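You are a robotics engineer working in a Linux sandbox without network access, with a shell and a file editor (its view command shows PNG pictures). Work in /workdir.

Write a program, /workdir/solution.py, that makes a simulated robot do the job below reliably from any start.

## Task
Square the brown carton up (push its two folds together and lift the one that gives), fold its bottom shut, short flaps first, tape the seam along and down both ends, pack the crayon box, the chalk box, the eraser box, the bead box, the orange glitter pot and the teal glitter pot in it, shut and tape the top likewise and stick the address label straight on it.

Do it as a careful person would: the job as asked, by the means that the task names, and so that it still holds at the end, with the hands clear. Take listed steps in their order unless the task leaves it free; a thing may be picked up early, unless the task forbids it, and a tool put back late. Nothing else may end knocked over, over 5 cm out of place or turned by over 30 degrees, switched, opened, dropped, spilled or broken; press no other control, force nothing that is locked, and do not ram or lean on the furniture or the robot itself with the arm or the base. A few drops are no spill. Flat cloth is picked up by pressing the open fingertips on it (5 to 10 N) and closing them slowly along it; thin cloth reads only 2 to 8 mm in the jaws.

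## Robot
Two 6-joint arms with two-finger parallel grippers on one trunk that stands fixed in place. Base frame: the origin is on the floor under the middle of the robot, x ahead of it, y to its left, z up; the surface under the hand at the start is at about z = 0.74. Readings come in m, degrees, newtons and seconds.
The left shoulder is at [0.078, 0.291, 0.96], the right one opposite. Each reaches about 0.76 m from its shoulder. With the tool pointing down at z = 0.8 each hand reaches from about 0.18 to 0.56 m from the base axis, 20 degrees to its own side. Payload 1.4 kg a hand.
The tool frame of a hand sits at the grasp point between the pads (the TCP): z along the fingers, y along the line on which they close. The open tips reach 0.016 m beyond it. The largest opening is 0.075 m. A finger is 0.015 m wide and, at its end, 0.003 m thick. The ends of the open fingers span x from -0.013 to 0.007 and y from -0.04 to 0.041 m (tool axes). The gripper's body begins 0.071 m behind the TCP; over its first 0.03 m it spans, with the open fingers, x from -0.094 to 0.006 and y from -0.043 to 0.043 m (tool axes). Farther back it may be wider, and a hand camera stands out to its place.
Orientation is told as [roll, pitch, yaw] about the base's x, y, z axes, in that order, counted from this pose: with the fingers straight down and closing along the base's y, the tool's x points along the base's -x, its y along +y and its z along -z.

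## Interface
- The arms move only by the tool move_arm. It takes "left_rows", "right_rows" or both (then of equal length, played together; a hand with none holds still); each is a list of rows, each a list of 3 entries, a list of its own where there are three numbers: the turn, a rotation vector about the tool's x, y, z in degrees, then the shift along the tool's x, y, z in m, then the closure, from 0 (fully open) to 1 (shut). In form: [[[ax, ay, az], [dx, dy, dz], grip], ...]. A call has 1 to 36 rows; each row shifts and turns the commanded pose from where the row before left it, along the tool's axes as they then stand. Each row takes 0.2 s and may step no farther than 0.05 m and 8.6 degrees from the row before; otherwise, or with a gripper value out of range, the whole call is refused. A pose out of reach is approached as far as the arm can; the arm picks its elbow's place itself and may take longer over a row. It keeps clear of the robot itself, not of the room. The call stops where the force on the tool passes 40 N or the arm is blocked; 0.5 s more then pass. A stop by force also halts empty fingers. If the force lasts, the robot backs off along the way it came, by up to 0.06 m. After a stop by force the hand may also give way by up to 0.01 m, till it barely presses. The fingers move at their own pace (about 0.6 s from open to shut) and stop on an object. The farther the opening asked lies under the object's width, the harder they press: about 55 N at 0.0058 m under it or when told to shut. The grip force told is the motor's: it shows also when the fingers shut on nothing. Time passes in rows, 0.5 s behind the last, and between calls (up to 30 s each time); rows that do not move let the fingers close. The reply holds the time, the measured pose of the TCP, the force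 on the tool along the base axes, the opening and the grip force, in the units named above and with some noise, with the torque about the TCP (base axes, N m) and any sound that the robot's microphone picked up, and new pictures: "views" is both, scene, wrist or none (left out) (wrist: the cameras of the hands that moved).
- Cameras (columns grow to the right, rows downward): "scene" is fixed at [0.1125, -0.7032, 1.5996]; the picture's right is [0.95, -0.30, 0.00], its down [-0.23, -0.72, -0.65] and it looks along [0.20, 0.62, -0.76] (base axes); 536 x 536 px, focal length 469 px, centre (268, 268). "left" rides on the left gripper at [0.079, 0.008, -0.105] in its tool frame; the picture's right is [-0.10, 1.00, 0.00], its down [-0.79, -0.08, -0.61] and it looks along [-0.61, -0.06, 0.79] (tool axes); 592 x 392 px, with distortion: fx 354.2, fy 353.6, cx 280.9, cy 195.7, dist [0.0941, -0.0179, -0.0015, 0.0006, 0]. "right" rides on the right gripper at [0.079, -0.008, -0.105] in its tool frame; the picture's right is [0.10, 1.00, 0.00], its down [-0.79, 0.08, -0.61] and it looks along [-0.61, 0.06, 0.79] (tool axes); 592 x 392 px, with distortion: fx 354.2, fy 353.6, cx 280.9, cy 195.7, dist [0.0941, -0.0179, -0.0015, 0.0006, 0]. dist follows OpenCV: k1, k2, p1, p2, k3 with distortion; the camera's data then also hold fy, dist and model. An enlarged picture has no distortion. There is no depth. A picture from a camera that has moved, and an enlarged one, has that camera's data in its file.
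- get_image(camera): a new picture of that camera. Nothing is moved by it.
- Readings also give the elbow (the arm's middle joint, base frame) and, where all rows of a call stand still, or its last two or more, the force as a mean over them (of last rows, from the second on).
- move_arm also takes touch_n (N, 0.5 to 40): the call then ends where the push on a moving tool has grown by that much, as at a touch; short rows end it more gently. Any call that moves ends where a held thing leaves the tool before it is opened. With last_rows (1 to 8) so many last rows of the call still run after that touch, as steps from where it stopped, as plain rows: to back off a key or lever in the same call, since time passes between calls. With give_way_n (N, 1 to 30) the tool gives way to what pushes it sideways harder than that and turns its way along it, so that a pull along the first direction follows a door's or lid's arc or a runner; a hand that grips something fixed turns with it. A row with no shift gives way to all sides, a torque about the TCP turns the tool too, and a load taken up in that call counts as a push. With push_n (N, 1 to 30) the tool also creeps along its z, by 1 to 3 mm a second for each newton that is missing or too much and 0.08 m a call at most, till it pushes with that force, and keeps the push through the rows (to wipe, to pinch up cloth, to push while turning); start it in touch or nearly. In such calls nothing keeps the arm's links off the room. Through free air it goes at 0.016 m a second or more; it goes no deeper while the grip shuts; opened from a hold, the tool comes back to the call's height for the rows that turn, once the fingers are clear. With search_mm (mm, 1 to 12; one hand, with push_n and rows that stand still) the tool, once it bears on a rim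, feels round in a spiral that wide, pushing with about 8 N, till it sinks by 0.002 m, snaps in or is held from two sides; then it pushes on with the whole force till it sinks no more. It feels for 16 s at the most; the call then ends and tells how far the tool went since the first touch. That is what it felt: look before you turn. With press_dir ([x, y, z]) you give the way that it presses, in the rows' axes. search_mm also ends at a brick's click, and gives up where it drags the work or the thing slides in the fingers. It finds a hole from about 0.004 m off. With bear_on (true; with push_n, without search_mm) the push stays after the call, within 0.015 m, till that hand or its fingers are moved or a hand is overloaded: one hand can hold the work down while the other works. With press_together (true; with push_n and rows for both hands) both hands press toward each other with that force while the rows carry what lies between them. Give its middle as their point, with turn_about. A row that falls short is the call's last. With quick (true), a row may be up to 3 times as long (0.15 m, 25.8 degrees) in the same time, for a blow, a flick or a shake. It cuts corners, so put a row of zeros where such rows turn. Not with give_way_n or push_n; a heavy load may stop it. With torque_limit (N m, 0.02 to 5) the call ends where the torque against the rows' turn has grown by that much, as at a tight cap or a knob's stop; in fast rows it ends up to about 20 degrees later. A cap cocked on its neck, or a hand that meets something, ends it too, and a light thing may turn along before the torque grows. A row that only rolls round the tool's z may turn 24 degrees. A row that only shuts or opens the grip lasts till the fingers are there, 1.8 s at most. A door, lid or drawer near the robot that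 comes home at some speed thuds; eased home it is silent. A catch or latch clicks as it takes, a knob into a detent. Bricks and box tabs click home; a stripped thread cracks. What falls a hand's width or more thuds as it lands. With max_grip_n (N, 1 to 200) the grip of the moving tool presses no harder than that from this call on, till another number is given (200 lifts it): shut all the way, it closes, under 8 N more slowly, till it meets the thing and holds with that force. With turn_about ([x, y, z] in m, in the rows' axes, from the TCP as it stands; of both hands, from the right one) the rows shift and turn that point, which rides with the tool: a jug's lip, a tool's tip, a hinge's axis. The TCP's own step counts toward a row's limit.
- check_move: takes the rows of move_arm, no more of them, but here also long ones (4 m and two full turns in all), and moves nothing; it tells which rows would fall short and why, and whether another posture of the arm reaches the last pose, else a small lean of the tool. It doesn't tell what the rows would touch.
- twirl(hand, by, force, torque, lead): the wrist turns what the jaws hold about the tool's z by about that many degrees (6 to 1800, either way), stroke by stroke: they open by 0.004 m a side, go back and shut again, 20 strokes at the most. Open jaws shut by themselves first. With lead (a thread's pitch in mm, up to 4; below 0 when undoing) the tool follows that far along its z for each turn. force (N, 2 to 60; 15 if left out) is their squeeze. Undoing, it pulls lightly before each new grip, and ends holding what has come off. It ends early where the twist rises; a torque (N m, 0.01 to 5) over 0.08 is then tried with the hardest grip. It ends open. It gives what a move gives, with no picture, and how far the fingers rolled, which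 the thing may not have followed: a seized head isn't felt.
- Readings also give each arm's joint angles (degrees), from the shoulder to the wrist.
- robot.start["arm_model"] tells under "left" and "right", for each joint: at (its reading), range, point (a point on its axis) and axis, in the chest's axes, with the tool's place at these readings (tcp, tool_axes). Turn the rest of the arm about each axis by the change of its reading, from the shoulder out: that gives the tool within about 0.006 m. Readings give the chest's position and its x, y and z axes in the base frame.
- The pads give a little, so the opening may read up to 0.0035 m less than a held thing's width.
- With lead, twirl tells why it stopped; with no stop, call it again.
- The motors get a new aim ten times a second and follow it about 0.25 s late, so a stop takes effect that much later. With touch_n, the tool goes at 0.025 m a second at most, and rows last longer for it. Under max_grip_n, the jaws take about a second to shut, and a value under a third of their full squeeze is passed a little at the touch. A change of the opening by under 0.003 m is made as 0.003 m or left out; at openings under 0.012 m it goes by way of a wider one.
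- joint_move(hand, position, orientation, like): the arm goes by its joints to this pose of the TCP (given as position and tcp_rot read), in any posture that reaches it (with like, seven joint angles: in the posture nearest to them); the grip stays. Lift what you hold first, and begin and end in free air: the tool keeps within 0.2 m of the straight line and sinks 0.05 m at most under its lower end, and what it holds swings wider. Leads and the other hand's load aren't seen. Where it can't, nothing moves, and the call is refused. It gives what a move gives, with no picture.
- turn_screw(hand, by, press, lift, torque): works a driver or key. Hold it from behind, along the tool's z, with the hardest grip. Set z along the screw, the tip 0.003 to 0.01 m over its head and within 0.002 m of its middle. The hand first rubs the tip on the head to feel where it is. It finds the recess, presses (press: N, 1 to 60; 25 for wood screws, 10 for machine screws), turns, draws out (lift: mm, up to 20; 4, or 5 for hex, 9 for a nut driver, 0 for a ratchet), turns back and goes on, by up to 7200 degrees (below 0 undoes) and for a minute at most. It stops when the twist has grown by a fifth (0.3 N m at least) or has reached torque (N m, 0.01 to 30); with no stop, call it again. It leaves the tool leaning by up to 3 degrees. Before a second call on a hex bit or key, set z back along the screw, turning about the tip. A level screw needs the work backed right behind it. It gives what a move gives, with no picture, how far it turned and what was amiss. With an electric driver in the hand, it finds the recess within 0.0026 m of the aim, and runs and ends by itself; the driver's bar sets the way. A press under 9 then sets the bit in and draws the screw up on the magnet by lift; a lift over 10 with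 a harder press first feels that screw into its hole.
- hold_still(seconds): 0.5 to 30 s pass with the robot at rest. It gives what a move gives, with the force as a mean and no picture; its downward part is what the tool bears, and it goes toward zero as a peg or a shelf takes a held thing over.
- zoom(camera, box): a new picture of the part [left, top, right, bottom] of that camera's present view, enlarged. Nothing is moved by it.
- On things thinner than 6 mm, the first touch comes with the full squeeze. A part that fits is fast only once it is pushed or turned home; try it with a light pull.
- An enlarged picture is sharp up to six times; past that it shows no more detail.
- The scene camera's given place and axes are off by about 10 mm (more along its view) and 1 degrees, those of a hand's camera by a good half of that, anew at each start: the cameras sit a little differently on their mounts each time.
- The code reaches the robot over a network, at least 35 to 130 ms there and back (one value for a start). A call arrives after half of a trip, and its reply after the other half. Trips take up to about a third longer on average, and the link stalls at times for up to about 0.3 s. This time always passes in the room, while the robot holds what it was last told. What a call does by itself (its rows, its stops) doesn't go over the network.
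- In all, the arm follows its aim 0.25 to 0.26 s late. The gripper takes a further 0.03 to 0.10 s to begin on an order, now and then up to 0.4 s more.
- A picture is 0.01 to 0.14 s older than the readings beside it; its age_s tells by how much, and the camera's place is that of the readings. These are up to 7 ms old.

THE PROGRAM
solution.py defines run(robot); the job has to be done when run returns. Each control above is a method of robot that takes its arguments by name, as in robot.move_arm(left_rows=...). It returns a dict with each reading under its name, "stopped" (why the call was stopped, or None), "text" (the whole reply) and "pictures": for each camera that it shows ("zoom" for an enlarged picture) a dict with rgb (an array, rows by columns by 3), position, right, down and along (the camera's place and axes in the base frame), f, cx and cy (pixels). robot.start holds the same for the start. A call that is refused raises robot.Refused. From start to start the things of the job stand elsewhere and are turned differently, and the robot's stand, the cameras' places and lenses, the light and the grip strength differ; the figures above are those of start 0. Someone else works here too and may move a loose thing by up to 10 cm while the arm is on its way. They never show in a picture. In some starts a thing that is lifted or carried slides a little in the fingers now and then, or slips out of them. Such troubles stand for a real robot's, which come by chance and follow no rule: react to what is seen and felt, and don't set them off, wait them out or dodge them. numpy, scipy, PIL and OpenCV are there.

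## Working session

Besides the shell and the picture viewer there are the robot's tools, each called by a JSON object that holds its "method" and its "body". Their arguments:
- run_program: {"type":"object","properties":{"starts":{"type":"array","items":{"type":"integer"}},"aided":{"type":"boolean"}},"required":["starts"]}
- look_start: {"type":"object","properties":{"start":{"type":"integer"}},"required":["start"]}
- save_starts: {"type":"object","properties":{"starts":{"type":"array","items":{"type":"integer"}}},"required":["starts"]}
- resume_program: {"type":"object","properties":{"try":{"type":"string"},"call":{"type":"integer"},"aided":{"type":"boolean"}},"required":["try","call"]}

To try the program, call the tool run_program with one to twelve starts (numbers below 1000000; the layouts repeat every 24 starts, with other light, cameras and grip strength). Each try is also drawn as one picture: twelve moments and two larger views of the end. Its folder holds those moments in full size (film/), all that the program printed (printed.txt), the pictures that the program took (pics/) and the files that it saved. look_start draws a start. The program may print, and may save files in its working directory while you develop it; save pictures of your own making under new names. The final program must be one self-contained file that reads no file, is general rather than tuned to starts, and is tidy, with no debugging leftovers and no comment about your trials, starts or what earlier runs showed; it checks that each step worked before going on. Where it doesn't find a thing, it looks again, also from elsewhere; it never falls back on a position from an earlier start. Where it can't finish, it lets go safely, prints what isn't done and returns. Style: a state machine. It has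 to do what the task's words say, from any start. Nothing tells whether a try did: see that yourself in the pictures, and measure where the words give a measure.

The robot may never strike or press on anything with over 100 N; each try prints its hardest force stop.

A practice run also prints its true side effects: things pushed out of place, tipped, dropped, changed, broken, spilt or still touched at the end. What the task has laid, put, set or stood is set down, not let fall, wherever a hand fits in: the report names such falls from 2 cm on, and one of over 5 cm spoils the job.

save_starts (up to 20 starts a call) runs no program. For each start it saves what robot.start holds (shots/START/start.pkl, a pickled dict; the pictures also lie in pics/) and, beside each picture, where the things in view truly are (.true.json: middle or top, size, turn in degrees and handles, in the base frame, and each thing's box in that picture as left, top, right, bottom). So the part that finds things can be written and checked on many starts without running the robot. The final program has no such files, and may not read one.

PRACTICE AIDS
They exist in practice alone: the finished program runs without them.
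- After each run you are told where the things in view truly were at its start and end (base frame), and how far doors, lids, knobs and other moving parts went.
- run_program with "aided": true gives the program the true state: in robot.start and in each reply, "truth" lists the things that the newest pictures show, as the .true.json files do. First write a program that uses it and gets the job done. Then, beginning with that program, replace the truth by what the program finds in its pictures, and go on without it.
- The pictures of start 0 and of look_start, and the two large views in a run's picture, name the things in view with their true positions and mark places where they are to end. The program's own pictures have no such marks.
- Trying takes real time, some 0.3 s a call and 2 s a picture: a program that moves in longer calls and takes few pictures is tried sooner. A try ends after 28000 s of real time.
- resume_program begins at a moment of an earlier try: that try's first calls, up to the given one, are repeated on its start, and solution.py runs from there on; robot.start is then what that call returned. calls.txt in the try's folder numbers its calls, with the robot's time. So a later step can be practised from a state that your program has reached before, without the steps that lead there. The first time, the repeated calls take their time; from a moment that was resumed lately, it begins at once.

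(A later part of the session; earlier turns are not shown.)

```bash
cd /workdir && cat src/a_head.py src/b_arm.py
```

```text
"""Erect, tape, pack, close and label a carton with two soft arms.

The job is a state machine (class Job). The arms first calibrate themselves on the flat carton.
Lengths are in metres, angles in degrees, places in the robot's base frame.
"""
import re
from collections import namedtuple

import cv2
import numpy as np
from scipy import ndimage
from scipy.optimize import least_squares
from scipy.spatial.transform import Rotation

X, Y, Z = np.eye(3)
HANDS = ("left", "right")
SIDE = {"left": 1.0, "right": -1.0}
TABLE = 0.74


class Trouble(Exception):
    """A step did not work and could not be put right."""


# ---------------------------------------------------------------- geometry

def vec(*numbers):
    return np.array(numbers, float)


def norm(v):
    return float(np.linalg.norm(v))


def unit(v):
    return np.asarray(v, float) / (np.linalg.norm(v, axis=-1, keepdims=True) + 1e-12)


def dot(a, b):
    return (a * b).sum(-1)


def sin(degrees):
    return np.sin(np.radians(degrees))


def cos(degrees):
    return np.cos(np.radians(degrees))


def angle_of(x, y):
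    return np.degrees(np.arctan2(y, x))


def heading(v):
    return float(angle_of(v[0], v[1]))


def wrap(angle, period=360.0):
    return (angle + period / 2) % period - period / 2


def rot(axis, degrees):
    x, y, z = unit(axis)
    cross = np.array([[0, -z, y], [z, 0, -x], [-y, x, 0]])
    return np.eye(3) + sin(degrees) * cross + (1 - cos(degrees)) * cross @ cross


def rotvec(R):
    return np.degrees(Rotation.from_matrix(R).as_rotvec())


def from_rotvec(v):
    return rot(v, norm(v))


def axes(z, x=None, y=None):
    """Right-handed axes from the z axis and a hint for one of the others."""
    z = unit(z)
    y = unit(np.cross(z, x)) if x is not None else unit(np.asarray(y, float) - np.dot(y, z) * z)
    return np.column_stack([np.cross(y, z), y, z])


class Pose(namedtuple("Pose", "p R")):
    """A place and a turn. `a @ b` chains poses, `a @ points` maps points out of the frame."""

    def __matmul__(self, other):
        if isinstance(other, Pose):
            return Pose(self.p + self.R @ other.p, self.R @ other.R)
        return self.p + np.asarray(other, float) @ self.R.T

    def inverse(self):
        return Pose(-self.R.T @ self.p, self.R.T)

    def local(self, points):
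        return (np.asarray(points, float) - self.p) @ self.R

    def shifted(self, by):
        return Pose(self.p + by, self.R)

    def turned(self, R, about):
        return Pose(about + R @ (self.p - about), R @ self.R)

    def toward(self, other, part):
        turn = from_rotvec(part * rotvec(self.R.T @ other.R))
        return Pose(self.p + part * (other.p - self.p), self.R @ turn)

    @property
    def yaw(self):
        return heading(self.R[:, 0])


def stack(poses):
    return Pose(np.array([pose.p for pose in poses]), np.array([pose.R for pose in poses]))


def level(x, y, z, yaw):
    return Pose(vec(x, y, z), rot(Z, yaw))


Block = namedtuple("Block", "pose half")


def block(frame, low, high):
    """The box between two corners of a frame."""
    low, high = np.asarray(low, float), np.asarray(high, float)
    return Block(Pose(frame @ ((low + high) / 2), frame.R), np.abs(high - low) / 2)


def distance_to(box, points):
    beyond = np.abs(box.pose.local(points)) - box.half
    return np.linalg.norm(np.maximum(beyond, 0), axis=-1) + np.minimum(beyond.max(-1), 0)


BASE = level(0, 0, 0, 0)


# ---------------------------------------------------------------- the arms

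DOWN = np.diag([-1.0, 1.0, -1.0])
TIP = vec(-0.003, 0, 0.016)
WIDEST = 0.075
LIMITS = vec((-148, 173), (-88, 118), (2, 175), (-88, 88), (2, 178), (-118, 118))
FRICTION = vec(0.25, 1.05, 0.9, 1.05, 0.95, 0.9)
WIND_UP = 0.075
STIFFNESS = np.radians(vec(80, 80, 80, 10, 10, 10))

# An arm's errors: joint zeros, shift and tilt of its foot, sag of four joints under their load,
# shift and tilt of its camera. The usual values, and how far they may lie from them.
USUAL_ERRORS = vec(0, 0, .3, 1.2, .8, 0, .006, 0, 0, 0, -.8, 0, .06, .04, .45, .9, 0, 0, 0, 0, 0, 0)
ERROR_SPREAD = vec(.3, .8, .6, 1.5, 1.5, 6, .006, .005, .005, .5, .6, .3, .06, .08, .2, .4,
                   .005, .005, .005, .45, .45, .45)

# Balls that cover the hand, in the tool's axes: x, y, z, radius.
FINGER_BALLS = vec((-.003, .002, .008, .008), (-.002, .004, -.008, .008), (-.017, .004, -.009, .008),
                   (-.005, .008, -.026, .011), (-.029, .007, -.028, .011), (-.008, .012, -.05, .014),
                   (-.042, .011, -.045, .013), (-.063, .011, -.055, .012), (-.082, .011, -.061, .011))
TIP_BALLS = [9, 10, 11, 18, 19, 20]
PALM_BALLS = vec(*[(x, y, -.086, .017) for x in (-.009, -.044, -.079) for y in (-.031, 0, .031)],
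                 (-.044, 0, -.125, .036), (-.082, 0, -.118, .018), (.018, 0, -.122, .011),
                 (.046, 0, -.12, .011), (.082, 0, -.116, .021))


def chain(hand, q):
    """Tool places, tool axes, points along the links and joint loads for rows of joint angles."""
    s = SIDE[hand]
    q = np.atleast_2d(q)[:, :, None]
    out = cos(q[:, 0]) * X - s * sin(q[:, 0]) * Y
    across = np.cross(Z, out)

    def pitched(angle):
        return cos(angle) * out - sin(angle) * Z, sin(angle) * out + cos(angle) * Z

    shoulder = vec(.06, .3 * s, .96) + .02 * out
    elbow = shoulder + .264 * pitched(q[:, 1])[1]
    ahead, above = pitched(q[:, 1] + q[:, 2] - 90)
    wrist = elbow + .245 * ahead + .06 * above
    link, up = pitched(q[:, 1] + q[:, 2] + q[:, 3] - 90)
    knuckle = wrist + .074 * link
    swing, roll = s * (q[:, 4] - 90), -s * q[:, 5]
    z = cos(swing) * link + sin(swing) * across
    side = cos(swing) * across - sin(swing) * link
    x = sin(roll) * side - cos(roll) * up
    p = knuckle + .1663 * z + .044 * x
    masses = [(1, 1.47, (shoulder + elbow) / 2), (2, .98, (elbow + wrist) / 2),
              (3, .47, .3 * wrist + .7 * knuckle), (4, 1.0, knuckle + .052 * z)]
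    joints = [(1, shoulder, across), (2, elbow, across), (3, wrist, across), (4, knuckle, s * up)]
    loads = [sum((np.cross(middle - at, -9.81 * mass * Z) * axis).sum(1)
                 for link_number, mass, middle in masses if link_number >= number)
             for number, at, axis in joints]
    links = [shoulder, elbow, elbow + .06 * above, wrist, knuckle, knuckle + .055 * up]
    return p, np.stack([x, np.cross(z, x), z], -1), np.stack(links, 1), np.stack(loads, 1)


def joint_angles(hand, pose):
    """The joint angles (elbow up) of one or many tool poses; beyond reach the elbow leaves its range."""
    s = SIDE[hand]
    x, z = pose.R[..., 0], pose.R[..., 2]
    knuckle = pose.p - .1663 * z - .044 * x - vec(.06, .3 * s, .96)
    out = unit(knuckle * vec(1, 1, 0))
    across = np.cross(Z, out)
    link = unit(z - dot(z, across)[..., None] * across)
    wrist = knuckle - .074 * link - .02 * out
    upper, fore = .264, np.hypot(.245, .06)
    span = (dot(wrist, wrist) - upper ** 2 - fore ** 2) / (2 * upper * fore)
    bend = np.degrees(np.arccos(np.clip(span, -1, 1)))
    q2 = angle_of(wrist[..., 2], dot(wrist, out)) - angle_of(upper + fore * cos(bend), fore * sin(bend))
    q3 = bend + angle_of(.245, .06) - 100 * np.maximum(span - 1, 0)
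    q4 = wrap(angle_of(dot(link, out), -link[..., 2]) - q2 - q3 + 90)
    q5 = 90 + s * angle_of(dot(z, link), dot(z, across))
    under = np.cross(across, link)
    q6 = -s * angle_of(dot(under, x), dot(np.cross(under, x), z))
    return np.stack([-s * angle_of(out[..., 0], out[..., 1]), q2, q3, q4, q5, q6], -1)


def levers(hand, q, point):
    """Joint torques (rows) for a newton along each base axis (columns) at a point of the tool."""
    p, R, _, _ = chain(hand, q + .01 * np.vstack([np.zeros(6), np.eye(6)]))
    places = p + R @ point
    return (places[1:] - places[0]) / np.radians(.01)


def room_in_joints(q):
    """Degrees left to the nearest joint stop, to a straight elbow or to a locked wrist."""
    q = np.asarray(q)
    stops = np.minimum(q - LIMITS[:, 0], LIMITS[:, 1] - q).min(-1)
    return np.minimum(stops, np.minimum(q[..., 2] - 24, 78 - np.abs(q[..., 4] - 90)))


def foot_error(hand, errors):
    foot, tilt = vec(.06, .3 * SIDE[hand], .919), from_rotvec(errors[9:12])
    return Pose(foot - tilt @ foot + errors[6:9], tilt)


def joint_errors(hand, q, errors):
    return errors[:6] + np.pad(errors[12:16] * chain(hand, q)[3], ((0, 0), (1, 1)))


def true_chain(hand, q, errors):
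    """Where the tool and the links really are at these motor angles."""
    p, R, links, _ = chain(hand, q + joint_errors(hand, q, errors))
    foot = foot_error(hand, errors)
    return foot @ p, foot.R @ R, foot @ links


def read_pose(reply, hand):
    turn = Rotation.from_euler("xyz", reply[hand + "_tcp_rot"], degrees=True).as_matrix()
    return Pose(np.array(reply[hand + "_position"], float), turn @ DOWN)


def pointing(toward, tilt, roll=0.0):
    """Tool axes: straight down, then tilted so that the fingers point toward a heading, then rolled."""
    return rot(Z, toward) @ rot(Y, -tilt) @ DOWN @ rot(Z, roll)


def tip_at(point, R):
    """The tool pose that puts the middle between the fingertips at a point."""
    return Pose(np.asarray(point, float) - R @ TIP, R)


def drawn_back(pose, distance):
    return pose.shifted(-distance * pose.R[:, 2])


def closure(width):
    return float(np.clip(1 - width / WIDEST, 0, 1))


class Arm:
    """One arm: its calibration, its last readings and what it was last told."""

    def __init__(self, hand, reply):
        self.hand = hand
        self.errors = USUAL_ERRORS.copy()
        self.sent = read_pose(reply, hand)
        self.q = self.aim = joint_angles(hand, self.sent)
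        self.lead = self.bias = np.zeros(6)
        self.force = np.zeros(3)
        self.carry()
        self.width = reply[hand + "_gripper_width"]
        self.grip = closure(self.width)
        picture = reply["pictures"][hand]
        self.mount = self.sent.inverse() @ Camera(picture).pose

    def read(self, reply):
        self.q = joint_angles(self.hand, read_pose(reply, self.hand))
        self.width = reply[self.hand + "_gripper_width"]

    def carry(self, held=None, balls=np.zeros((0, 4)), weight=0.0, weight_at=np.zeros(3)):
        """Note what the hand holds: its frame in the tool's axes, balls that cover it and its weight."""
        frame = BASE if held is None else held
        self.held, self.load = held, np.c_[frame @ balls[:, :3], balls[:, 3]]
        self.weight, self.weight_at, self.presses_at = weight, frame @ weight_at, TIP

    def pose_at(self, q):
        p, R, _ = true_chain(self.hand, q, self.errors)
        return Pose(p[0], R[0])

    @property
    def strain(self):
        """How far each motor is behind its command."""
        return self.aim + self.lead + self.bias - self.q

    def bias_for(self, q, force):
        """How far beyond these angles the soft motors must be sent to bear the load and press."""
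        if not self.weight and not force.any():
            return np.zeros(6)
        return (levers(self.hand, q, self.presses_at) @ force
                + levers(self.hand, q, self.weight_at)[:, 2] * self.weight) / STIFFNESS

    def force_for(self, deflection):
        """The force at the pressing point that best explains so much give in the motors."""
        per_newton = levers(self.hand, self.q, self.presses_at) / STIFFNESS[:, None]
        return np.linalg.lstsq(per_newton / FRICTION[:, None], deflection / FRICTION, rcond=None)[0]

    @property
    def felt(self):
        """The force with which the hand presses."""
        return self.force_for(self.strain - self.bias_for(self.q, np.zeros(3)))

    @property
    def wanting(self):
        """The further force that would bring the hand to its aim."""
        return self.force_for(self.aim - self.q + WIND_UP * self.strain)

    @property
    def pose(self):
        return self.pose_at(self.q - WIND_UP * self.strain)

    @property
    def aimed(self):
        return self.pose_at(self.aim)

    @property
    def tip(self):
        return self.pose @ TIP

    def angles(self, pose):
        """The motor angles that really bring the tool to a pose, or to each of a stack of poses."""
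        foot = foot_error(self.hand, self.errors).inverse()
        q = joint_angles(self.hand, Pose(foot @ pose.p, foot.R @ pose.R))
        return q - joint_errors(self.hand, q.reshape(-1, 6), self.errors).reshape(q.shape)

    def room(self, *poses):
        return float(room_in_joints(self.angles(stack(poses))).min())

    def balls(self, q, width=None):
        """Middles (rows by balls by 3) and radii of balls that cover the arm and its load."""
        p, R, links = true_chain(self.hand, q, self.errors)
        finger = FINGER_BALLS + vec(0, (self.width if width is None else width) / 2, 0, 0)
        tool = np.vstack([finger, finger * vec(1, -1, 1, 1), PALM_BALLS, self.load])
        spots = [(0, 1, .5, .05), (0, 1, .8, .05), (1, 2, .3, .06), (2, 3, .25, .04), (2, 3, .5, .04),
                 (2, 3, .75, .04), (2, 3, 1, .045), (3, 4, 1, .038), (4, 5, 1, .04)]
        along = np.stack([links[:, a] + part * (links[:, b] - links[:, a]) for a, b, part, _ in spots], 1)
        middles = np.concatenate([along, p[:, None] + np.einsum("nij,kj->nki", R, tool[:, :3])], 1)
        return middles, np.r_[[spot[3] for spot in spots], tool[:, 3]]
```

```bash
cd /workdir && cat src/d_body.py
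```

```text
# ---------------------------------------------------------------- moving and looking

STAND = block(BASE, (-.16, -.44, .5), (.16, .44, .935))
MAST = block(BASE, (-.16, -.05, .8), (-.03, .05, 1.7))
CLUTTER = block(BASE, (.15, -1, .5), (1.2, 1, .80))
PARK = {hand: Pose(vec(.24, .56 * SIDE[hand], .95), rot(Z, 40 * SIDE[hand]) @ DOWN) for hand in HANDS}
TABLE_TOP = block(BASE, (.15, -1, .5), (1.2, 1, TABLE))
ELBOW_ROOM, FREE_AIR = .025, .022
FREE = np.zeros(3)
ATTITUDES = np.array([pointing(toward, tilt, roll) for toward in range(-120, 121, 20) for tilt in (12, 24, 36, 48, 60, 72)
                      for roll in range(-180, 180, 30)])


def crowding(rooms, enough=18):
    """The cost of the poses on a way (last axis) that have less than enough room."""
    return (np.maximum(enough - rooms, 0) ** 2).sum(-1)


class Body:
    """Both arms and the cameras, worked in true coordinates."""

    def __init__(self, robot):
        self.robot = robot
        self.arms = {hand: Arm(hand, robot.start) for hand in HANDS}
        self.left, self.right = self.arms["left"], self.arms["right"]
        self.scene = Camera(robot.start["pictures"]["scene"])
        self.scene.rgb = self.scene.rgb[:, :, :1]
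        self.scene_error = BASE
        self.gains = {name: np.ones(3) for name in HANDS + ("scene",)}
        self.things = {"card": block(BASE, (.64, -.4, .7), (1.2, .4, 1.08))}
        self.random = np.random.default_rng(1)
        self.interrupted = None

    def read(self, reply):
        for arm in self.arms.values():
            arm.read(reply)
        return reply

    def other(self, hand):
        return self.right if hand == "left" else self.left

    def play(self, paths, **options):
        """Run rows of (motor angles, grip, force) for one or both hands; tell whether all of them ran.

        Each joint is told a little more than wanted, to make up for its friction."""
        count = max(len(path) for path in paths.values())
        commands = {hand: [] for hand in paths}
        for hand, path in paths.items():
            arm = self.arms[hand]
            aim, lead = arm.aim, arm.lead
            for q, grip, force in list(path) + [path[-1]] * (count - len(path)):
                pushed = np.clip(lead + 4 * (q - aim), np.minimum(lead, -FRICTION), np.maximum(lead, FRICTION))
                aim, lead, bias = q, pushed, arm.bias_for(q, force)
                p, R, _, _ = chain(hand, np.clip(aim + lead + bias, LIMITS[:, 0] + .5, LIMITS[:, 1] - .5))
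                commands[hand].append((Pose(p[0], R[0]), grip, aim, lead, bias, force))
        steps, origins = {hand: [] for hand in paths}, []
        for k in range(count):
            spans = {hand: (commands[hand][k - 1][0] if k else self.arms[hand].sent, commands[hand][k][0])
                     for hand in paths}
            parts = int(max(max(norm(b.p - a.p) / .0495, norm(rotvec(a.R.T @ b.R)) / 8.5)
                            for a, b in spans.values())) + 1
            origins += [k] * parts
            for hand, (a, b) in spans.items():
                steps[hand] += [(a.toward(b, (n + 1) / parts),) + commands[hand][k][1:] for n in range(parts)]
        for first in range(0, len(origins), 36):
            if self.send({hand: rows[first:first + 36] for hand, rows in steps.items()}, options):
                continue
            emptied = re.search(r"row (\d+).*the held thing left", self.interrupted)
            if not emptied:
                return False
            done = origins[min(first + int(emptied.group(1)), len(origins)) - 1]
            return self.play({hand: path[min(done, len(path) - 1):] for hand, path in paths.items()}, **options)
        return True

    def send(self, steps, options):
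        arguments = dict(options)
        for hand, rows in steps.items():
            arm = self.arms[hand]
            arguments[hand + "_rows"] = []
            for pose, arm.grip, arm.aim, arm.lead, arm.bias, arm.force in rows:
                step = arm.sent.inverse() @ pose
                arguments[hand + "_rows"].append([rotvec(step.R).tolist(), step.p.tolist(), float(arm.grip)])
                arm.sent = pose
        reply = self.read(self.robot.move_arm(**arguments))
        self.interrupted = reply["stopped"] or ("out of reach" if "out of reach" in reply["text"] else None)
        if self.interrupted:
            for hand in steps:
                arm = self.arms[hand]
                arm.sent, arm.aim, arm.force = read_pose(reply, hand), arm.q, np.zeros(3)
                arm.lead = arm.bias = np.zeros(6)
        return not self.interrupted

    def move(self, left=None, right=None, speed=.15, spin=35, **options):
        """Take the hands through poses in straight lines, in step with each other.

        An entry is a pose, a grip, a force to press with, or a tuple of these."""
        ways = {hand: way if isinstance(way, list) else [way]
                for hand, way in (("left", left), ("right", right)) if way is not None}
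        paths = {hand: [] for hand in ways}
        now = {hand: [self.arms[hand].aimed, self.arms[hand].grip, self.arms[hand].force] for hand in ways}
        for k in range(max(len(way) for way in ways.values())):
            goals = {hand: list(now[hand]) for hand in ways}
            for hand, way in ways.items():
                entry = way[min(k, len(way) - 1)]
                for part in entry if type(entry) is tuple else [entry]:
                    goals[hand][0 if isinstance(part, Pose) else 1 + np.ndim(part)] = part
            rows = int(max(max(norm(goals[hand][0].p - now[hand][0].p) / speed,
                               norm(rotvec(now[hand][0].R.T @ goals[hand][0].R)) / spin,
                               norm(goals[hand][2] - now[hand][2]) / 12)
                           for hand in ways) * 5 - 1e-3) + 1
            for hand, (goal, grip, force) in goals.items():
                start, _, before = now[hand]
                paths[hand] += [(self.arms[hand].angles(start.toward(goal, part)), grip,
                                 before + part * (force - before)) for part in np.arange(1, rows + 1) / rows]
            now = goals
        for hand, path in paths.items():
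            if room_in_joints([row[0] for row in path]).min() < min(-3, room_in_joints(self.arms[hand].aim) - 1):
                raise Trouble(f"the {hand} arm cannot reach")
        return self.play(paths, **options)

    def settle(self, *hands, within=.0015, tries=3):
        """In free air, work off what friction and load have left of the way."""
        for _ in range(tries):
            paths = {}
            for arm in (self.arms[hand] for hand in hands):
                pose, aimed = arm.pose, arm.aimed
                if norm(pose.p - aimed.p) + .002 * norm(rotvec(pose.R.T @ aimed.R)) > within + .001:
                    short = arm.aim - arm.q + WIND_UP * arm.strain
                    way = np.sign(short)
                    enough = np.maximum(way * arm.lead + np.abs(short), np.minimum(
                        .85 * FRICTION, way * arm.strain + 1.7 * FRICTION))
                    arm.lead = np.where(np.abs(short) > .12, way * np.minimum(enough, 4 + arm.weight), arm.lead)
                    paths[arm.hand] = [(arm.aim, arm.grip, arm.force)] * 2
            if not paths or not self.play(paths):
                return

    def bear(self, hand, way, most=5.0, speed=.06):
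        """Go through (pose, force) steps against something that yields, pressing harder where the hand lags."""
        more = np.zeros(3)
        for pose, force in way:
            self.move(**{hand: (pose, force + more)}, speed=speed)
            more = more + .7 * self.arms[hand].wanting
            more *= min(1, most / (norm(more) + 1e-9))

    def wait(self, seconds):
        self.read(self.robot.hold_still(seconds=seconds))

    def clearance(self, hand, q, obstacles, partner=None, width=None, touched=()):
        """For each row of motor angles, the least distance of the arm and its load from things.

        Only the fingertips may meet what is `touched`; `partner` is the other arm's motor angles."""
        middles, radii = self.arms[hand].balls(q, width)
        gaps = [(distance_to(box, middles) - radii).min(1) for box in obstacles]
        gaps += [np.delete(distance_to(box, middles) - radii, TIP_BALLS, 1).min(1) + .004 for box in touched]
        gaps += [(distance_to(box, middles[:, 4:]) - radii[4:]).min(1) for box in (STAND, MAST)]
        own = np.linalg.norm(middles[:, 9:, None] - middles[:, None, :3], axis=-1)
        gaps.append((own - radii[9:, None] - radii[:3]).min((1, 2)) - .04)
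        if partner is not None:
            theirs, their_radii = self.other(hand).balls(partner)
            apart = np.linalg.norm(middles[:, :, None] - theirs[0], axis=-1)
            gaps.append((apart - radii[:, None] - their_radii).min((1, 2)) - ELBOW_ROOM)
        return np.min(gaps, 0)

    def ease(self, hand, poses, obstacles=(), **more):
        """For a stack of poses: the room at each, in degrees or millimetres, whichever is less."""
        q = self.arms[hand].angles(poses)
        room = room_in_joints(q)
        hopeful = room > -5
        if hopeful.any():
            room[hopeful] = np.minimum(room[hopeful], 1000 * self.clearance(hand, q[hopeful], obstacles, **more) + 5)
        return room

    def easiest(self, hand, ways, obstacles=(), **more):
        """For ways of equally many poses: the least room on each."""
        poses = stack([pose for way in ways for pose in way])
        return self.ease(hand, poses, obstacles, **more).reshape(len(ways), -1).min(1)

    def attitude(self, hand, points, obstacles, touched, partners, enough=18):
        """The tool axes with the most room for shut fingertips at these points, wherever the other arm is."""
        rooms = [self.ease(hand, tip_at(point, ATTITUDES), obstacles, width=0, touched=touched) for point in points]
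        chosen = np.argsort(-np.min(rooms, 0))[:250]
        rooms = [room[chosen] for room in rooms] + [
            self.ease(hand, tip_at(point, ATTITUDES[chosen]), width=0, partner=q) for point in points for q in partners]
        best = np.argmin(crowding(np.transpose(rooms), enough) + 30 * ATTITUDES[chosen, 2, 2])
        log("  attitude", hand, ints(np.array(rooms)[:, best]), ints(100 * ATTITUDES[chosen[best], :, 2]))
        return ATTITUDES[chosen[best]]

    @property
    def outlines(self):
        """What a hand in free air keeps away from."""
        return [CLUTTER, *(getattr(thing, "hull", thing) for thing in self.things.values())]

    @property
    def solids(self):
        """The same in detail, for a hand that is in among it."""
        return [TABLE_TOP, *(part for thing in self.things.values() for part in getattr(thing, "panels", [thing]))]

    def way_out(self, hand, q, width=None):
        """Motor angles of a short straight way from these angles into free air."""
        arm, more = self.arms[hand], dict(partner=self.other(hand).q, width=width)
        if self.clearance(hand, q[None], self.outlines, **more)[0] > FREE_AIR:
            return q[None]
        pose, count = arm.pose_at(q), 1500
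        mix, scatter, length = self.random.uniform((0, 0, .015), (1, 1, .2), (count, 3)).T[:, :, None]
        shift = length * unit(mix * Z - (1 - mix) * pose.R[:, 2] + .5 * scatter * self.random.normal(size=(count, 3)))
        turn = 2.5 * length * scatter * self.random.normal(size=(count, 3))

        def angles(chosen, parts):
            R = Rotation.from_rotvec((turn[chosen, None] * parts[:, None] ** 2).reshape(-1, 3)).as_matrix()
            tips = pose @ TIP + (shift[chosen, None] * parts[:, None]).reshape(-1, 3)
            return arm.angles(tip_at(tips, R @ pose.R))

        least_room = min(3.0, room_in_joints(q))
        ends = angles(np.arange(count), np.ones(1))
        lack = np.maximum(FREE_AIR - self.clearance(hand, ends, self.outlines, **more),
                          .01 * (least_room - room_in_joints(ends))).clip(0)
        cost = length[:, 0] + .1 * np.linalg.norm(turn, axis=1) + 20 * lack
        chosen, parts = np.argsort(cost)[:160], np.linspace(0, 1, 11)
        ways = angles(chosen, parts)
        gaps = self.clearance(hand, ways, self.solids, **more).reshape(len(chosen), -1)
        wanted = np.minimum(.015, gaps[:, :1] + .25 * length[chosen] * parts)
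        lack = np.maximum(wanted - gaps, .01 * (least_room - room_in_joints(ways).reshape(gaps.shape))).max(1)
        best = np.argmin(cost[chosen] + 20 * lack)
        if lack[best] > .004 or cost[chosen[best]] > .25: log("way_out", hand, "lack %.3f cost %.2f start %.3f" % (lack[best], cost[chosen[best]], gaps[0, 0]))
        return ways.reshape(len(chosen), -1, 6)[best]

    def route(self, hand, start, goal, width=None):
        """Motor angles of a way through free air: straight, or by one or two stops."""
        more = dict(obstacles=self.outlines, partner=self.other(hand).q, width=width)
        ends = np.array([start, goal])
        at_ends = self.clearance(hand, ends, **more) - .003
        room = min(3.0, *room_in_joints(ends))

        def shortfall(stops):
            q = np.vstack([np.linspace(a, b, int(np.abs(b - a).max() / 2.5) + 2) for a, b in zip(stops, stops[1:])])
            wanted = np.minimum(.03, (at_ends + .0007 * np.abs(q[:, None] - ends).max(-1)).min(1))
            return max((wanted - self.clearance(hand, q, **more)).max(), .01 * (room - room_in_joints(q).min()))

        ways = [[start, goal]]
        for k in range(400):
            spread = vec(20, 22, 22, 25, 18, 10) * (.2 + k / 200)
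            parts = [self.random.uniform(.15, .85)] if k % 2 else [.15, .85]
            lifted = spread * (self.random.normal(size=6) - vec(0, .7, .2, .3, 0, 0))
            ways.append([start] + [start + part * (goal - start) + lifted
                                   + .4 * spread * self.random.normal(size=6) for part in parts] + [goal])
        ways.sort(key=lambda stops: sum(norm((b - a) * vec(2, 2, 2, 1, 1, .5)) for a, b in zip(stops, stops[1:])))
        best, least = None, np.inf
        for k in range(1200):
            stops = ways[k] if k < len(ways) else [start, *(
                stop + 5 * self.random.normal(size=6) for stop in (best if len(best) > 2 else ways[1])[1:-1]), goal]
            lack = shortfall(stops)
            if lack < least:
                best, least = stops, lack
            if least <= .00001 * k:
                return best
        raise Trouble(f"no free way for the {hand} arm")

    def leave(self, hand):
        """Draw the hand out from among things."""
        return self.follow(hand, [(self.way_out(hand, self.arms[hand].aim), .45, self.arms[hand].grip)])

    def travel(self, hand, pose, grip=None, pace=1.0):
        """Go to a pose through free air, round whatever is in the way."""
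        arm = self.arms[hand]
        goal = arm.angles(pose)
        if room_in_joints(goal) < -3:
            raise Trouble(f"the {hand} arm cannot reach")
        width = None if grip is None else WIDEST * (1 - grip)
        out, into = self.way_out(hand, arm.aim), self.way_out(hand, goal, width)[::-1]
        across = self.route(hand, out[-1], into[0], None if grip is None else max(width, arm.width))
        grip = arm.grip if grip is None else grip
        return self.follow(hand, [(out, .45, arm.grip), (np.array(across), pace, grip), (into, .45, grip)])

    def follow(self, hand, legs):
        """Run legs of (stops, pace, grip), straight in the motors' angles from stop to stop."""
        path = []
        for stops, pace, grip in legs:
            if len(stops) < 2:
                continue
            q = np.vstack([np.linspace(a, b, 12, endpoint=False) for a, b in zip(stops, stops[1:])] + [stops[-1]])
            p, R, _, _ = chain(hand, q)
            turns = Rotation.from_matrix(R[:-1].transpose(0, 2, 1) @ R[1:]).magnitude()
            rows = np.max([np.linalg.norm(np.diff(p, axis=0), axis=1) / .042, np.degrees(turns) / 7.5,
                           np.abs(np.diff(q, axis=0)).max(1) / 11], 0) / pace
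            rows = np.r_[0, np.cumsum(rows)]
            times = np.r_[np.linspace(0, rows[-1], int(rows[-1]) + 2)[1:], rows[-1]]
            path += [(vec(*(np.interp(t, rows, joint) for joint in q.T)), grip, FREE) for t in times]
        return not path or self.play({hand: path})

    def approach(self, hand, pose, grip=None, back=.05):
        """Travel to where a straight run along the fingers leads to the pose."""
        for _ in range(3):
            if self.travel(hand, drawn_back(pose, back), grip):
                return self.settle(hand)
        raise Trouble(f"the {hand} arm is held up: {self.interrupted}")

    def park(self, *hands):
        for hand in hands:
            if norm(self.arms[hand].aimed.p - PARK[hand].p) > .03:
                self.travel(hand, PARK[hand])

    def eye(self, hand):
        """The true pose of a hand's camera in the tool's axes."""
        arm = self.arms[hand]
        return Pose(arm.mount.p + arm.errors[16:19], from_rotvec(arm.errors[19:22]) @ arm.mount.R)

    def look(self, name, around=None, size=.25):
        """A picture, enlarged round a point if one is given, in the table's usual colours."""
        if around is None:
            picture = self.robot.get_image(camera=name)["pictures"][name]
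        else:
            seen = self.scene.placed(self.scene_error @ self.scene.pose)
            rows, columns = seen.rgb.shape[:2]
            half = min(seen.f[0] * size / norm(around - seen.pose.p), rows / 2 - 1)
            u, v = np.clip(seen.project(around), half, vec(columns, rows) - half - 1)
            box = [int(u - half), int(v - half), int(u + half), int(v + half)]
            picture = self.robot.zoom(camera=name, box=box)["pictures"]["zoom"]
        camera = Camera(picture)
        gains = colour_gains(camera.rgb)
        if gains is not None:
            self.gains[name] = gains
        camera.rgb = camera.rgb * self.gains[name].astype(np.float32)
        if name == "scene":
            return camera.placed(self.scene_error @ camera.pose)
        return camera.placed(self.arms[name].pose @ self.eye(name))

    def viewpoint(self, hand, target, distance, R, rise=.15):
        """The tool pose with these axes whose camera has the target over the fingertips."""
        eye = self.eye(hand)
        return Pose(target - R @ (eye @ (distance * unit(vec(0, -rise, 1)))), R)
```

```bash
cd /workdir && cat src/f_carton.py src/g2_flaps.py src/g3_tape.py
```

```text
# ---------------------------------------------------------------- the opened carton

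LONG, SHORT, FLAP, SKIN = .2135, .1535, .075, .0018
NEAR, FAR, RIGHT, LEFT = range(4)
HINGE_HEIGHT = (.0425, .0425, .0465, .0465)
HALF_WIDTH = (SHORT / 2, SHORT / 2, LONG / 2, LONG / 2)
SLIT = .0035


class Carton(namedtuple("Carton", "pose corner upper lower")):
    """The carton about its middle: x along the long walls, z toward the flaps being worked on.

    `corner` is the angle between its walls. `upper` and `lower` hold the angles of the flaps at the
    two ends (0 open, 90 shut), named as they stand for taping: the short ones NEAR and FAR, then
    the long ones RIGHT and LEFT."""

    def hinge(self, side, end=1):
        """A flap's hinge: x points into the carton, z along the open flap."""
        across = SHORT / 2 * vec(cos(self.corner), sin(self.corner), 0)
        place, yaw = [(-LONG / 2 * X, self.corner - 90), (LONG / 2 * X, self.corner + 90),
                      (-across, 90), (across, -90)][side]
        turn = rot(Z, yaw) if end > 0 else rot(Z, yaw) @ rot(X, 180)
        return self.pose @ Pose(place + end * HINGE_HEIGHT[side] * Z, turn)

    def flap_frame(self, side, end=1, angle=None):
        angle = (self.upper if end > 0 else self.lower)[side] if angle is None else angle
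        return self.hinge(side, end) @ Pose(np.zeros(3), rot(Y, angle))

    def flap(self, side, end=1, angle=None):
        half = HALF_WIDTH[side] - SLIT
        return block(self.flap_frame(side, end, angle), (-SKIN, -half, 0), (SKIN, half, FLAP))

    def flaps_up(self, but):
        """The upper flaps that still stand, but for one."""
        return [self.flap(side) for side in range(4) if side != but and self.upper[side] < 80]

    def wall(self, side):
        half = HALF_WIDTH[side]
        return block(self.hinge(side), (-SKIN, -half, -2 * HINGE_HEIGHT[side]), (SKIN, half, 0))

    @property
    def walls(self):
        return [self.wall(side) for side in range(4)]

    @property
    def panels(self):
        return self.walls + [self.flap(side, end) for end in (1, -1) for side in range(4)]

    @property
    def hull(self):
        """The smallest box along its own axes that holds it."""
        points = self.pose.local(np.vstack([corners_of(panel) for panel in self.panels]))
        return block(self.pose, points.min(0), points.max(0))

    def on_flap(self, side, angle, radius=.055, along=0.0):
        """Where a fingertip is when it bears on the outside of an upper flap."""
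        return self.flap_frame(side, 1, angle) @ vec(-.004, along, radius)

    def folded(self, sides, angle):
        return self._replace(upper=tuple(angle if side in sides else was for side, was in enumerate(self.upper)))


OPEN, SHUT = (0.0,) * 4, (90.0,) * 4
CORNERS = vec(*[(x, y, z) for x in (-1, 1) for y in (-1, 1) for z in (-1, 1)])


def corners_of(box):
    return box.pose @ (CORNERS * box.half)


def standing(x, y, yaw, corner=90.0, upper=OPEN, lower=OPEN):
    """The carton standing on its lower flaps, open or shut."""
    height = HINGE_HEIGHT[LEFT] + (FLAP if lower == OPEN else SKIN)
    return Carton(level(x, y, TABLE + height, yaw), corner, upper, lower)


# ---------------------------------------------------------------- folding flaps
#
# The empty carton is so light that a push from the side tips or drags it. So a flap is either pinched
# and turned, or pressed from above with the slanted edge of the shut fingers (the claw).

Key = namedtuple("Key", "angle lean width radius centred", defaults=(False,))
TOE, BALL, ARCH, HEEL = vec((-.0105, 0, .016), (-.025, 0, -.012), (-.064, 0, -.043), (-.091, 0, -.052))
STANCES = [(y / 1000, skew, swing) for y in range(-20, 21, 5) for skew in range(0, 25, 3) for swing in range(-10, 11, 5)]


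def astride(carton, side, hold, key):
    """The tool pose whose outer fingertip lies on a flap at the key's angle, or whose jaws are centred on it.

    A hold is the place along the hinge, the hand's skew along the hinge and which way round it is."""
    along, skew, flip = hold
    R = carton.flap_frame(side, 1, key.lean).R
    point = carton.flap_frame(side, 1, key.angle) @ vec(-SKIN, along, key.radius)
    return tip_at(point + R[:, 0] * (SKIN if key.centred else max(key.width / 2, SKIN)),
                  R @ axes(vec(0, sin(skew), -cos(skew)), y=flip * X))


def holds(low, high):
    return [(along / 100, skew, flip) for along in range(low, high + 1) for skew in range(-64, 65, 4) for flip in (1, -1)]


def clear_of(angle, width=.045):
    return Key(angle, angle, width, .09, True)


def pinch_keys(start, *angles):
    return [clear_of(start), Key(start, start, .045, .045, True)] + [Key(a, a, 0, .045) for a in angles]


def best_hold(body, hand, side, keys, cartons, options, partners=(None,)):
    """The hold with the most room for all keys, and its poses. The last carton and partner go on to the end."""
    cartons, partners = (list(given) + [given[-1]] * len(keys) for given in (cartons, partners))
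    rooms = np.transpose([body.ease(hand, stack([astride(carton, side, hold, key) for hold in options]),
                                    [TABLE_TOP] + carton.flaps_up(side), width=key.width, partner=partner)
                          for key, carton, partner in zip(keys, cartons, partners)])
    best = np.argmin(crowding(rooms) + [.2 * abs(skew) + 200 * abs(along) for along, skew, _ in options])
    log("  hold", hand, "NFRL"[side], options[best], ints(rooms[best]))
    return options[best], [astride(carton, side, options[best], key) for key, carton in zip(keys, cartons)]


def claw(carton, side, stance, angle, radius, part, tilt):
    """The tool pose that lays a part of the claw on a short flap, the toe toward the near end."""
    y, skew, swing = stance
    point = carton.flap_frame(side, 1, angle) @ vec(-SKIN, 0, radius) + y * carton.pose.R[:, 1]
    skew = skew + 170 * max(point[2] - carton.hinge(side).p[2], 0) + .25 * (40 - tilt)
    R = carton.pose.R @ rot(Z, swing) @ rot(X, skew) @ pointing(180, tilt, 180)
    return Pose(point - R @ part, R)


def far_keys(start, *ends):
    return ([(start, FLAP + .02, ARCH, 40)] + [(a, FLAP, ARCH, 40) for a in np.linspace(start, max(68, start + 6), 4)]
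            + [(angle, radius, HEEL, 40) for angle, radius in ends])


def near_keys(start):
    return ([(start, FLAP + .02, BALL, 30)] + [(a, FLAP, BALL, 30) for a in np.linspace(start, max(45, start + 6), 4)]
            + [(max(62, start + 12), .047, TOE, 30), (80, .047, TOE, 26), (92, .047, TOE, 22)])


def best_stance(body, carton, side, keys, obstacles, liking=lambda stance: 0):
    ways = [[claw(carton, side, stance, *key) for key in keys] for stance in STANCES]
    rooms = body.ease("right", stack([pose for way in ways for pose in way]), obstacles, width=0).reshape(len(ways), -1)
    best = np.argmin(crowding(rooms) + [liking(o) + .5 * o[1] + .3 * abs(o[2]) for o in STANCES])
    log("  stance", "NF"[side], STANCES[best], ints(rooms[best]))
    return STANCES[best], ways[best]


def press_flap(body, carton, side, keys, way):
    """Lead the claw from above a short flap down onto it, mostly downward so that the table holds the carton."""
    def force(angle):
        lean = np.clip(90 - angle, 0, 15)
        return min(3 / sin(max(angle, 0) + lean), 7) * (sin(lean) * carton.hinge(side).R[:, 0] - cos(lean) * Z)

    body.right.presses_at = BALL if side == NEAR else ARCH
    body.approach("right", way[0], 1, 0)
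    body.move(right=way[1], speed=.06)
    body.bear("right", [(pose, force(key[0])) for pose, key in zip(way[2:], keys[2:])])


def cup(carton, swing, tilt, width=.05):
    """Open fingertips on the two walls that meet between the near and the right wall."""
    across = vec(cos(carton.corner), sin(carton.corner), 0)
    b, a = np.linalg.solve(np.column_stack([across, -X])[:2], width * vec(-sin(swing), cos(swing)))
    middle = -LONG / 2 * X - SHORT / 2 * across + (a * X + b * across) / 2 - .006 * vec(cos(swing), sin(swing), 0)
    return tip_at(carton.pose @ (middle + .0275 * Z), pointing(carton.pose.yaw + swing, tilt))


def true_up(body, carton, goal):
    """Take the standing tube by a corner and its far flap, square it at the goal and lean that flap in."""
    keys = pinch_keys(carton.upper[FAR], 0, 25, 55) + [Key(28, 28, .045, .045, True), clear_of(28)]
    _, way = best_hold(body, "right", FAR, keys, [carton, carton, goal], holds(-4, 4))
    q = body.right.angles(stack(way))
    options = vec(*[(swing, tilt) for swing in range(10, 46, 5) for tilt in range(30, 71, 5)])
    room = np.min([body.ease("left", stack([cup(goal, *o) for o in options]), [TABLE_TOP], partner=partner, width=.05)
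                   for partner in q[3:5]], 0)
    last = options[np.argmax(np.minimum(room, 20) - .1 * abs(options[:, 0] - 30))]
    log("  cup", last, round(room.max()))
    room = body.easiest("left", [[drawn_back(cup(carton, *o), d) for d in (.04, 0)] for o in options], [TABLE_TOP],
                        partner=q[1], width=.05)
    first = options[np.argmax(np.minimum(room, 15) - .1 * abs(options - last).sum(1))]
    log("  cup", first, round(room.max()))
    body.approach("right", way[0], closure(.045), 0)
    body.move(right=[way[1], 1, 1, 1, 1], speed=.08)
    body.approach("left", cup(carton, *first), closure(.05), .04)
    body.move(left=cup(carton, *first), speed=.06)
    body.move(cup(goal, *last), way[2], speed=.05, spin=20)
    body.move(right=[(way[3], -1.5 * Z), way[4], (way[5], FREE)] + [closure(.045)] * 3 + [way[6]], speed=.08, spin=30)
    body.move(left=drawn_back(body.left.aimed, .04), speed=.08)


def crease_far_flap(body, carton):
    """Bend the far flap so far in that it stays between the long ones and keeps the tube square."""
    keys = far_keys(carton.upper[FAR], (90, .05), (108, .05))
    stance, way = best_stance(body, carton, FAR, keys, carton.flaps_up(FAR))
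    press_flap(body, carton, FAR, keys, way)
    body.move(right=[(claw(carton, FAR, stance, 75, .05, HEEL, 40), FREE), way[2], way[0]], speed=.1)


def shut_flaps(body, carton, dbg=lambda tag: None):
    """Fold the short flaps, then the long ones, and keep them down with the open left hand."""
    longs = [carton.flap(LEFT), carton.flap(RIGHT)]
    foot_keys = far_keys(carton.upper[FAR], (90, .046), (96, .045), (97, .052))
    stance, foot = best_stance(body, carton, FAR, foot_keys, longs, lambda o: 4000 * o[0] - 2 * o[2])
    lift = [claw(carton, FAR, stance, *key, 40) for key in ((80, .05, HEEL), (45, FLAP, ARCH), (25, FLAP + .035, ARCH))]
    toe_keys = near_keys(carton.upper[NEAR])
    _, toe = best_stance(body, carton, NEAR, toe_keys, longs, lambda o: 4000 * o[0])
    q = body.right.angles(stack([toe[-1], foot[-1], lift[-1]]))

    shorts_down = carton.folded([NEAR, FAR], 90)
    keys = pinch_keys(carton.upper[LEFT], 15, 33, 50, 68) + [clear_of(68, .02)]
    hold, turn = best_hold(body, "left", LEFT, keys, [shorts_down], holds(-9, -7), q[[0, 1, 1, 1, 2]])
    fork = [astride(carton, LEFT, (along,) + hold[1:], Key(0, 0, .035, radius, True))
            for along, radius in ((-.078, .05), (-.07, .012), (-.068, -.006))]

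    one_down = shorts_down.folded([LEFT], 90)
    start = carton.upper[RIGHT]
    angles = [start + 3, 15, 30, 45, 60, 75, 90]
    keys = [Key(start - 5, 0, .07, .1), Key(start - 5, 0, .07, .058)] + [
        Key(angle, 0, .07, np.interp(angle, (0, 45, 90), (.058, .055, .041))) for angle in angles]
    _, span = best_hold(body, "left", RIGHT, keys, [one_down], holds(3, 7))
    pin = [carton.on_flap(LEFT, angle, radius, .06) for angle, radius in ((68, .05), (90, .045))]
    R = body.attitude("right", pin, [carton.flap(RIGHT), carton.flap(RIGHT, 1, 45)], [one_down.flap(LEFT)],
                      body.left.angles(stack([turn[5], turn[6], span[1], span[5], span[-1]])))

    press_flap(body, carton, NEAR, toe_keys, toe); dbg("near")
    body.things["carton"] = carton.folded([NEAR], 90)
    body.approach("left", turn[0], closure(.035), 0)
    body.move([fork[0], (fork[1], -1 * Z), (fork[2], -5 * Z)], speed=.06); dbg("fork")
    body.move(right=[(toe[-2].shifted(.015 * Z), FREE), toe[3]], speed=.1)
    press_flap(body, carton, FAR, foot_keys[:-1], foot[:-1]); dbg("toe")
    body.right.presses_at = (TOE + HEEL) / 2
    body.move((turn[1], FREE), (foot[-1], -5 * Z), speed=.08); dbg("foot")
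    body.move(left=[1, 1, 1, 1, turn[2], (turn[3], -2 * Z)], speed=.05, spin=25)
    body.move(right=[(pose, FREE) for pose in lift], speed=.08, spin=25); dbg("33")
    body.bear("left", [(turn[4], -3 * Z), (turn[5], -3 * Z)]); dbg("68")

    body.things["carton"] = shorts_down.folded([LEFT], 68)
    body.right.presses_at = TIP
    body.approach("right", tip_at(pin[0] + .03 * Z, R), 1, 0)
    body.move(right=(tip_at(pin[0], R), -4 * Z), speed=.06)
    body.move(left=[(closure(.02), FREE)] * 2 + [turn[6], drawn_back(turn[6], .02)], speed=.08)
    body.move(right=[(tip_at(pin[1], R), -5 * Z), -15 * Z], speed=.06); dbg("pinned")

    body.things["carton"] = one_down
    body.approach("left", span[0], closure(.07), 0)
    body.move(left=span[1], speed=.06)
    body.bear("left", [(pose, 3.5 * carton.flap_frame(RIGHT, 1, angle).R[:, 0]) for pose, angle in zip(span[2:], angles)])
    body.move(left=-16 * Z); dbg("both")
    body.things["carton"] = one_down.folded([RIGHT], 90)
    body.move(right=[FREE, body.right.aimed.shifted(.04 * Z)], speed=.1)


# ---------------------------------------------------------------- the tape gun
#
# The gun's frame: x toward its nose, z up from the plate that it lies on. To tape, the hand must hold the
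# handle with its camera toward the nose, which the wrist only manages once the gun has been laid askew.

ROLLER, ROLLER_RADIUS = vec(.137, -.051, .029), .012
GUN_BALLS = vec((.137, -.051, .014, .014), (.137, -.051, .042, .014), (.105, -.035, .028, .028), (.032, .009, .028, .056),
                (-.06, -.017, .029, .016), (-.1, -.017, .029, .016), (-.142, -.017, .029, .016))
AHEAD, REVERSED = (tip_at(vec(-.055, -.017, .005), rot(Y, -10) @ rot(Z, turn) @ DOWN) for turn in (0, 180))
END = LONG / 2 + SKIN


def gun_room(gun, obstacles):
    return min((distance_to(box, gun @ GUN_BALLS[:, :3]) - GUN_BALLS[:, 3]).min() for box in obstacles)


def gun_rest(body, obstacles, on_table):
    """A free place where the gun can be laid down in one grip and taken up in the other."""
    places = [level(x, y, TABLE, yaw) for x in np.arange(.24, .6, .015) for y in np.arange(-.6, -.1, .015)
              for yaw in (*range(-100, -20, 5), *range(20, 111, 5))]
    places = [place for place in places if on_table(place @ vec((-.03, -.02, 0), (.05, .03, 0), (.06, -.04, 0))).all()]
    rooms = body.easiest("right", [[place @ AHEAD, place @ REVERSED] for place in places], width=.05)
    places = [place for place, room in zip(places, rooms) if room > 8]
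    gaps = np.array([gun_room(place, obstacles) for place in places])
    rooms = body.easiest("right", [[(place @ grip).shifted(up * Z) for grip in (AHEAD, REVERSED) for up in (0, .07)]
                                   for place in places], obstacles, width=.05)
    best = np.argmax(np.minimum(1000 * gaps, 30) + np.minimum(rooms, 20) - 30 * ((gaps < .008) | (rooms < 6)))
    log("  gun rest", places[best].p, round(places[best].yaw), round(1000 * gaps[best]), round(rooms[best]))
    return places[best]


def take_gun(body, gun, grip):
    pose, arm = gun @ grip, body.right
    body.travel("right", pose.shifted(.07 * Z), closure(.05))
    body.move(right=pose.shifted(.025 * Z))
    body.settle("right")
    body.move(right=pose, speed=.05)
    body.settle("right", tries=1)
    body.move(right=[1, 1, 1, 1])
    arm.carry(arm.pose.inverse() @ gun, GUN_BALLS, 4.3, vec(.02, 0, .028))
    body.move(right=pose.shifted(.07 * Z), speed=.08)


def lay_gun(body, gun):
    arm = body.right
    pose = gun @ arm.held.inverse()
    body.travel("right", pose.shifted(.07 * Z))
    body.move(right=pose.shifted(.015 * Z), speed=.1)
    body.settle("right")
    body.move(right=pose, speed=.04)
    arm.carry()
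    body.move(right=[pose] + [closure(.05)] * 3 + [pose.shifted(.07 * Z)], speed=.1)


class Taping:
    """The gun's way over a shut carton. In the seam's frame x runs from the far end to the near end and z is
    the height over the lid; the gun leans into the way that it goes."""

    def __init__(self, body, carton):
        self.body, self.arm = body, body.right
        self.seam = carton.pose @ level(0, 0, HINGE_HEIGHT[LEFT] + SKIN, 180)
        self.trim = np.zeros(3)
        self.arm.presses_at = self.arm.held @ ROLLER

    def pose(self, x, z, lean):
        R = np.column_stack([-sin(lean) * X - cos(lean) * Z, sin(lean) * Z - cos(lean) * X, Y])
        return self.seam @ Pose(vec(x, 0, z) + self.trim - R @ ROLLER, R) @ self.arm.held.inverse()

    @property
    def roller(self):
        return self.seam.local(self.arm.pose @ self.arm.presses_at)

    def roll(self, x, z, lean, push_x=0.0, push_z=0.0):
        """Go to a place, pressing. What the soft arm falls short of it across the push is added next time."""
        push = vec(push_x, 0, push_z)
        self.body.move(right=(self.pose(x, z, lean), self.seam.R @ push), speed=.05)
        short = vec(x, 0, z) - self.roller
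        self.trim = np.clip(self.trim + .6 * (short - dot(short, unit(push)) * unit(push)), -.025, .025)
        log("  #%d" % self.body.robot.calls, ints(vec(1000 * x, 1000 * z, lean, push_x, push_z)), ints(1000 * self.roller), "trim", ints(1000 * self.trim))

    def begin(self):
        """Up the far wall, over its edge and on until the roller holds both flaps."""
        wall = -END - ROLLER_RADIUS
        self.body.approach("right", self.pose(wall - .025, -.045, -15), None, 0)
        self.roll(wall, -.045, -15, 3)
        wall = self.roller[0]
        for z in (-.045, -.03, -.015):
            self.roll(wall, z, -15, 5)
        for z in np.arange(-.006, .02, .004):
            self.roll(wall, z, -10, 5)
            if self.roller[0] > wall + .007:
                break
        self.trim[2] = 0
        self.roll(max(self.roller[0], wall + .015), ROLLER_RADIUS, -5, 1, -3)
        for x in (-.085, -.065, -.04):
            self.roll(x, ROLLER_RADIUS, 30 + 300 * x, 0, -6)

    def finish(self):
        """Along the seam, over the near edge and down the wall; then tip the blade into the tape."""
        for x in (0, .04, .075, END - .01):
            self.roll(x, ROLLER_RADIUS, 25 + 200 * x, 0, -6)
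        top = self.roller[2]
        for x in np.arange(END - .002, END + .025, .004):
            self.roll(x, top, 48, 0, -3)
            if self.roller[2] < top - .007:
                break
        wall = self.roller[0]
        self.trim[0] = 0
        self.roll(wall, min(self.roller[2], -.006), 50, -3, 0)
        wall = self.roller[0]
        for z in (-.012, -.028, -.045):
            self.roll(wall, z, 52, -5)
        for lean in (40, 30, 20):
            self.roll(wall, -.045, lean, -5)
        self.body.move(right=[(self.pose(wall + .035, -.045, 20), FREE), self.pose(wall + .04, .05, 20)], speed=.08)

    def hold_down(self, carton):
        """Move the left hand from the seam to the left flap, to hold the carton against the gun."""
        body = self.body
        point = self.seam @ vec(-.04, -.056, .002)
        ways = stack([self.pose(*key) for key in ((-.04, .012, 18), (.04, .012, 33), (.12, .01, 48), (.12, -.045, 52))])
        R = body.attitude("left", [point], [TABLE_TOP], [carton.hull], self.arm.angles(ways))
        body.move(left=[FREE, body.left.aimed.shifted(.04 * Z)], speed=.08)
        body.approach("left", tip_at(point + .03 * Z, R), 1, 0)
        body.move(left=[tip_at(point, R), -18 * Z], speed=.06)
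```

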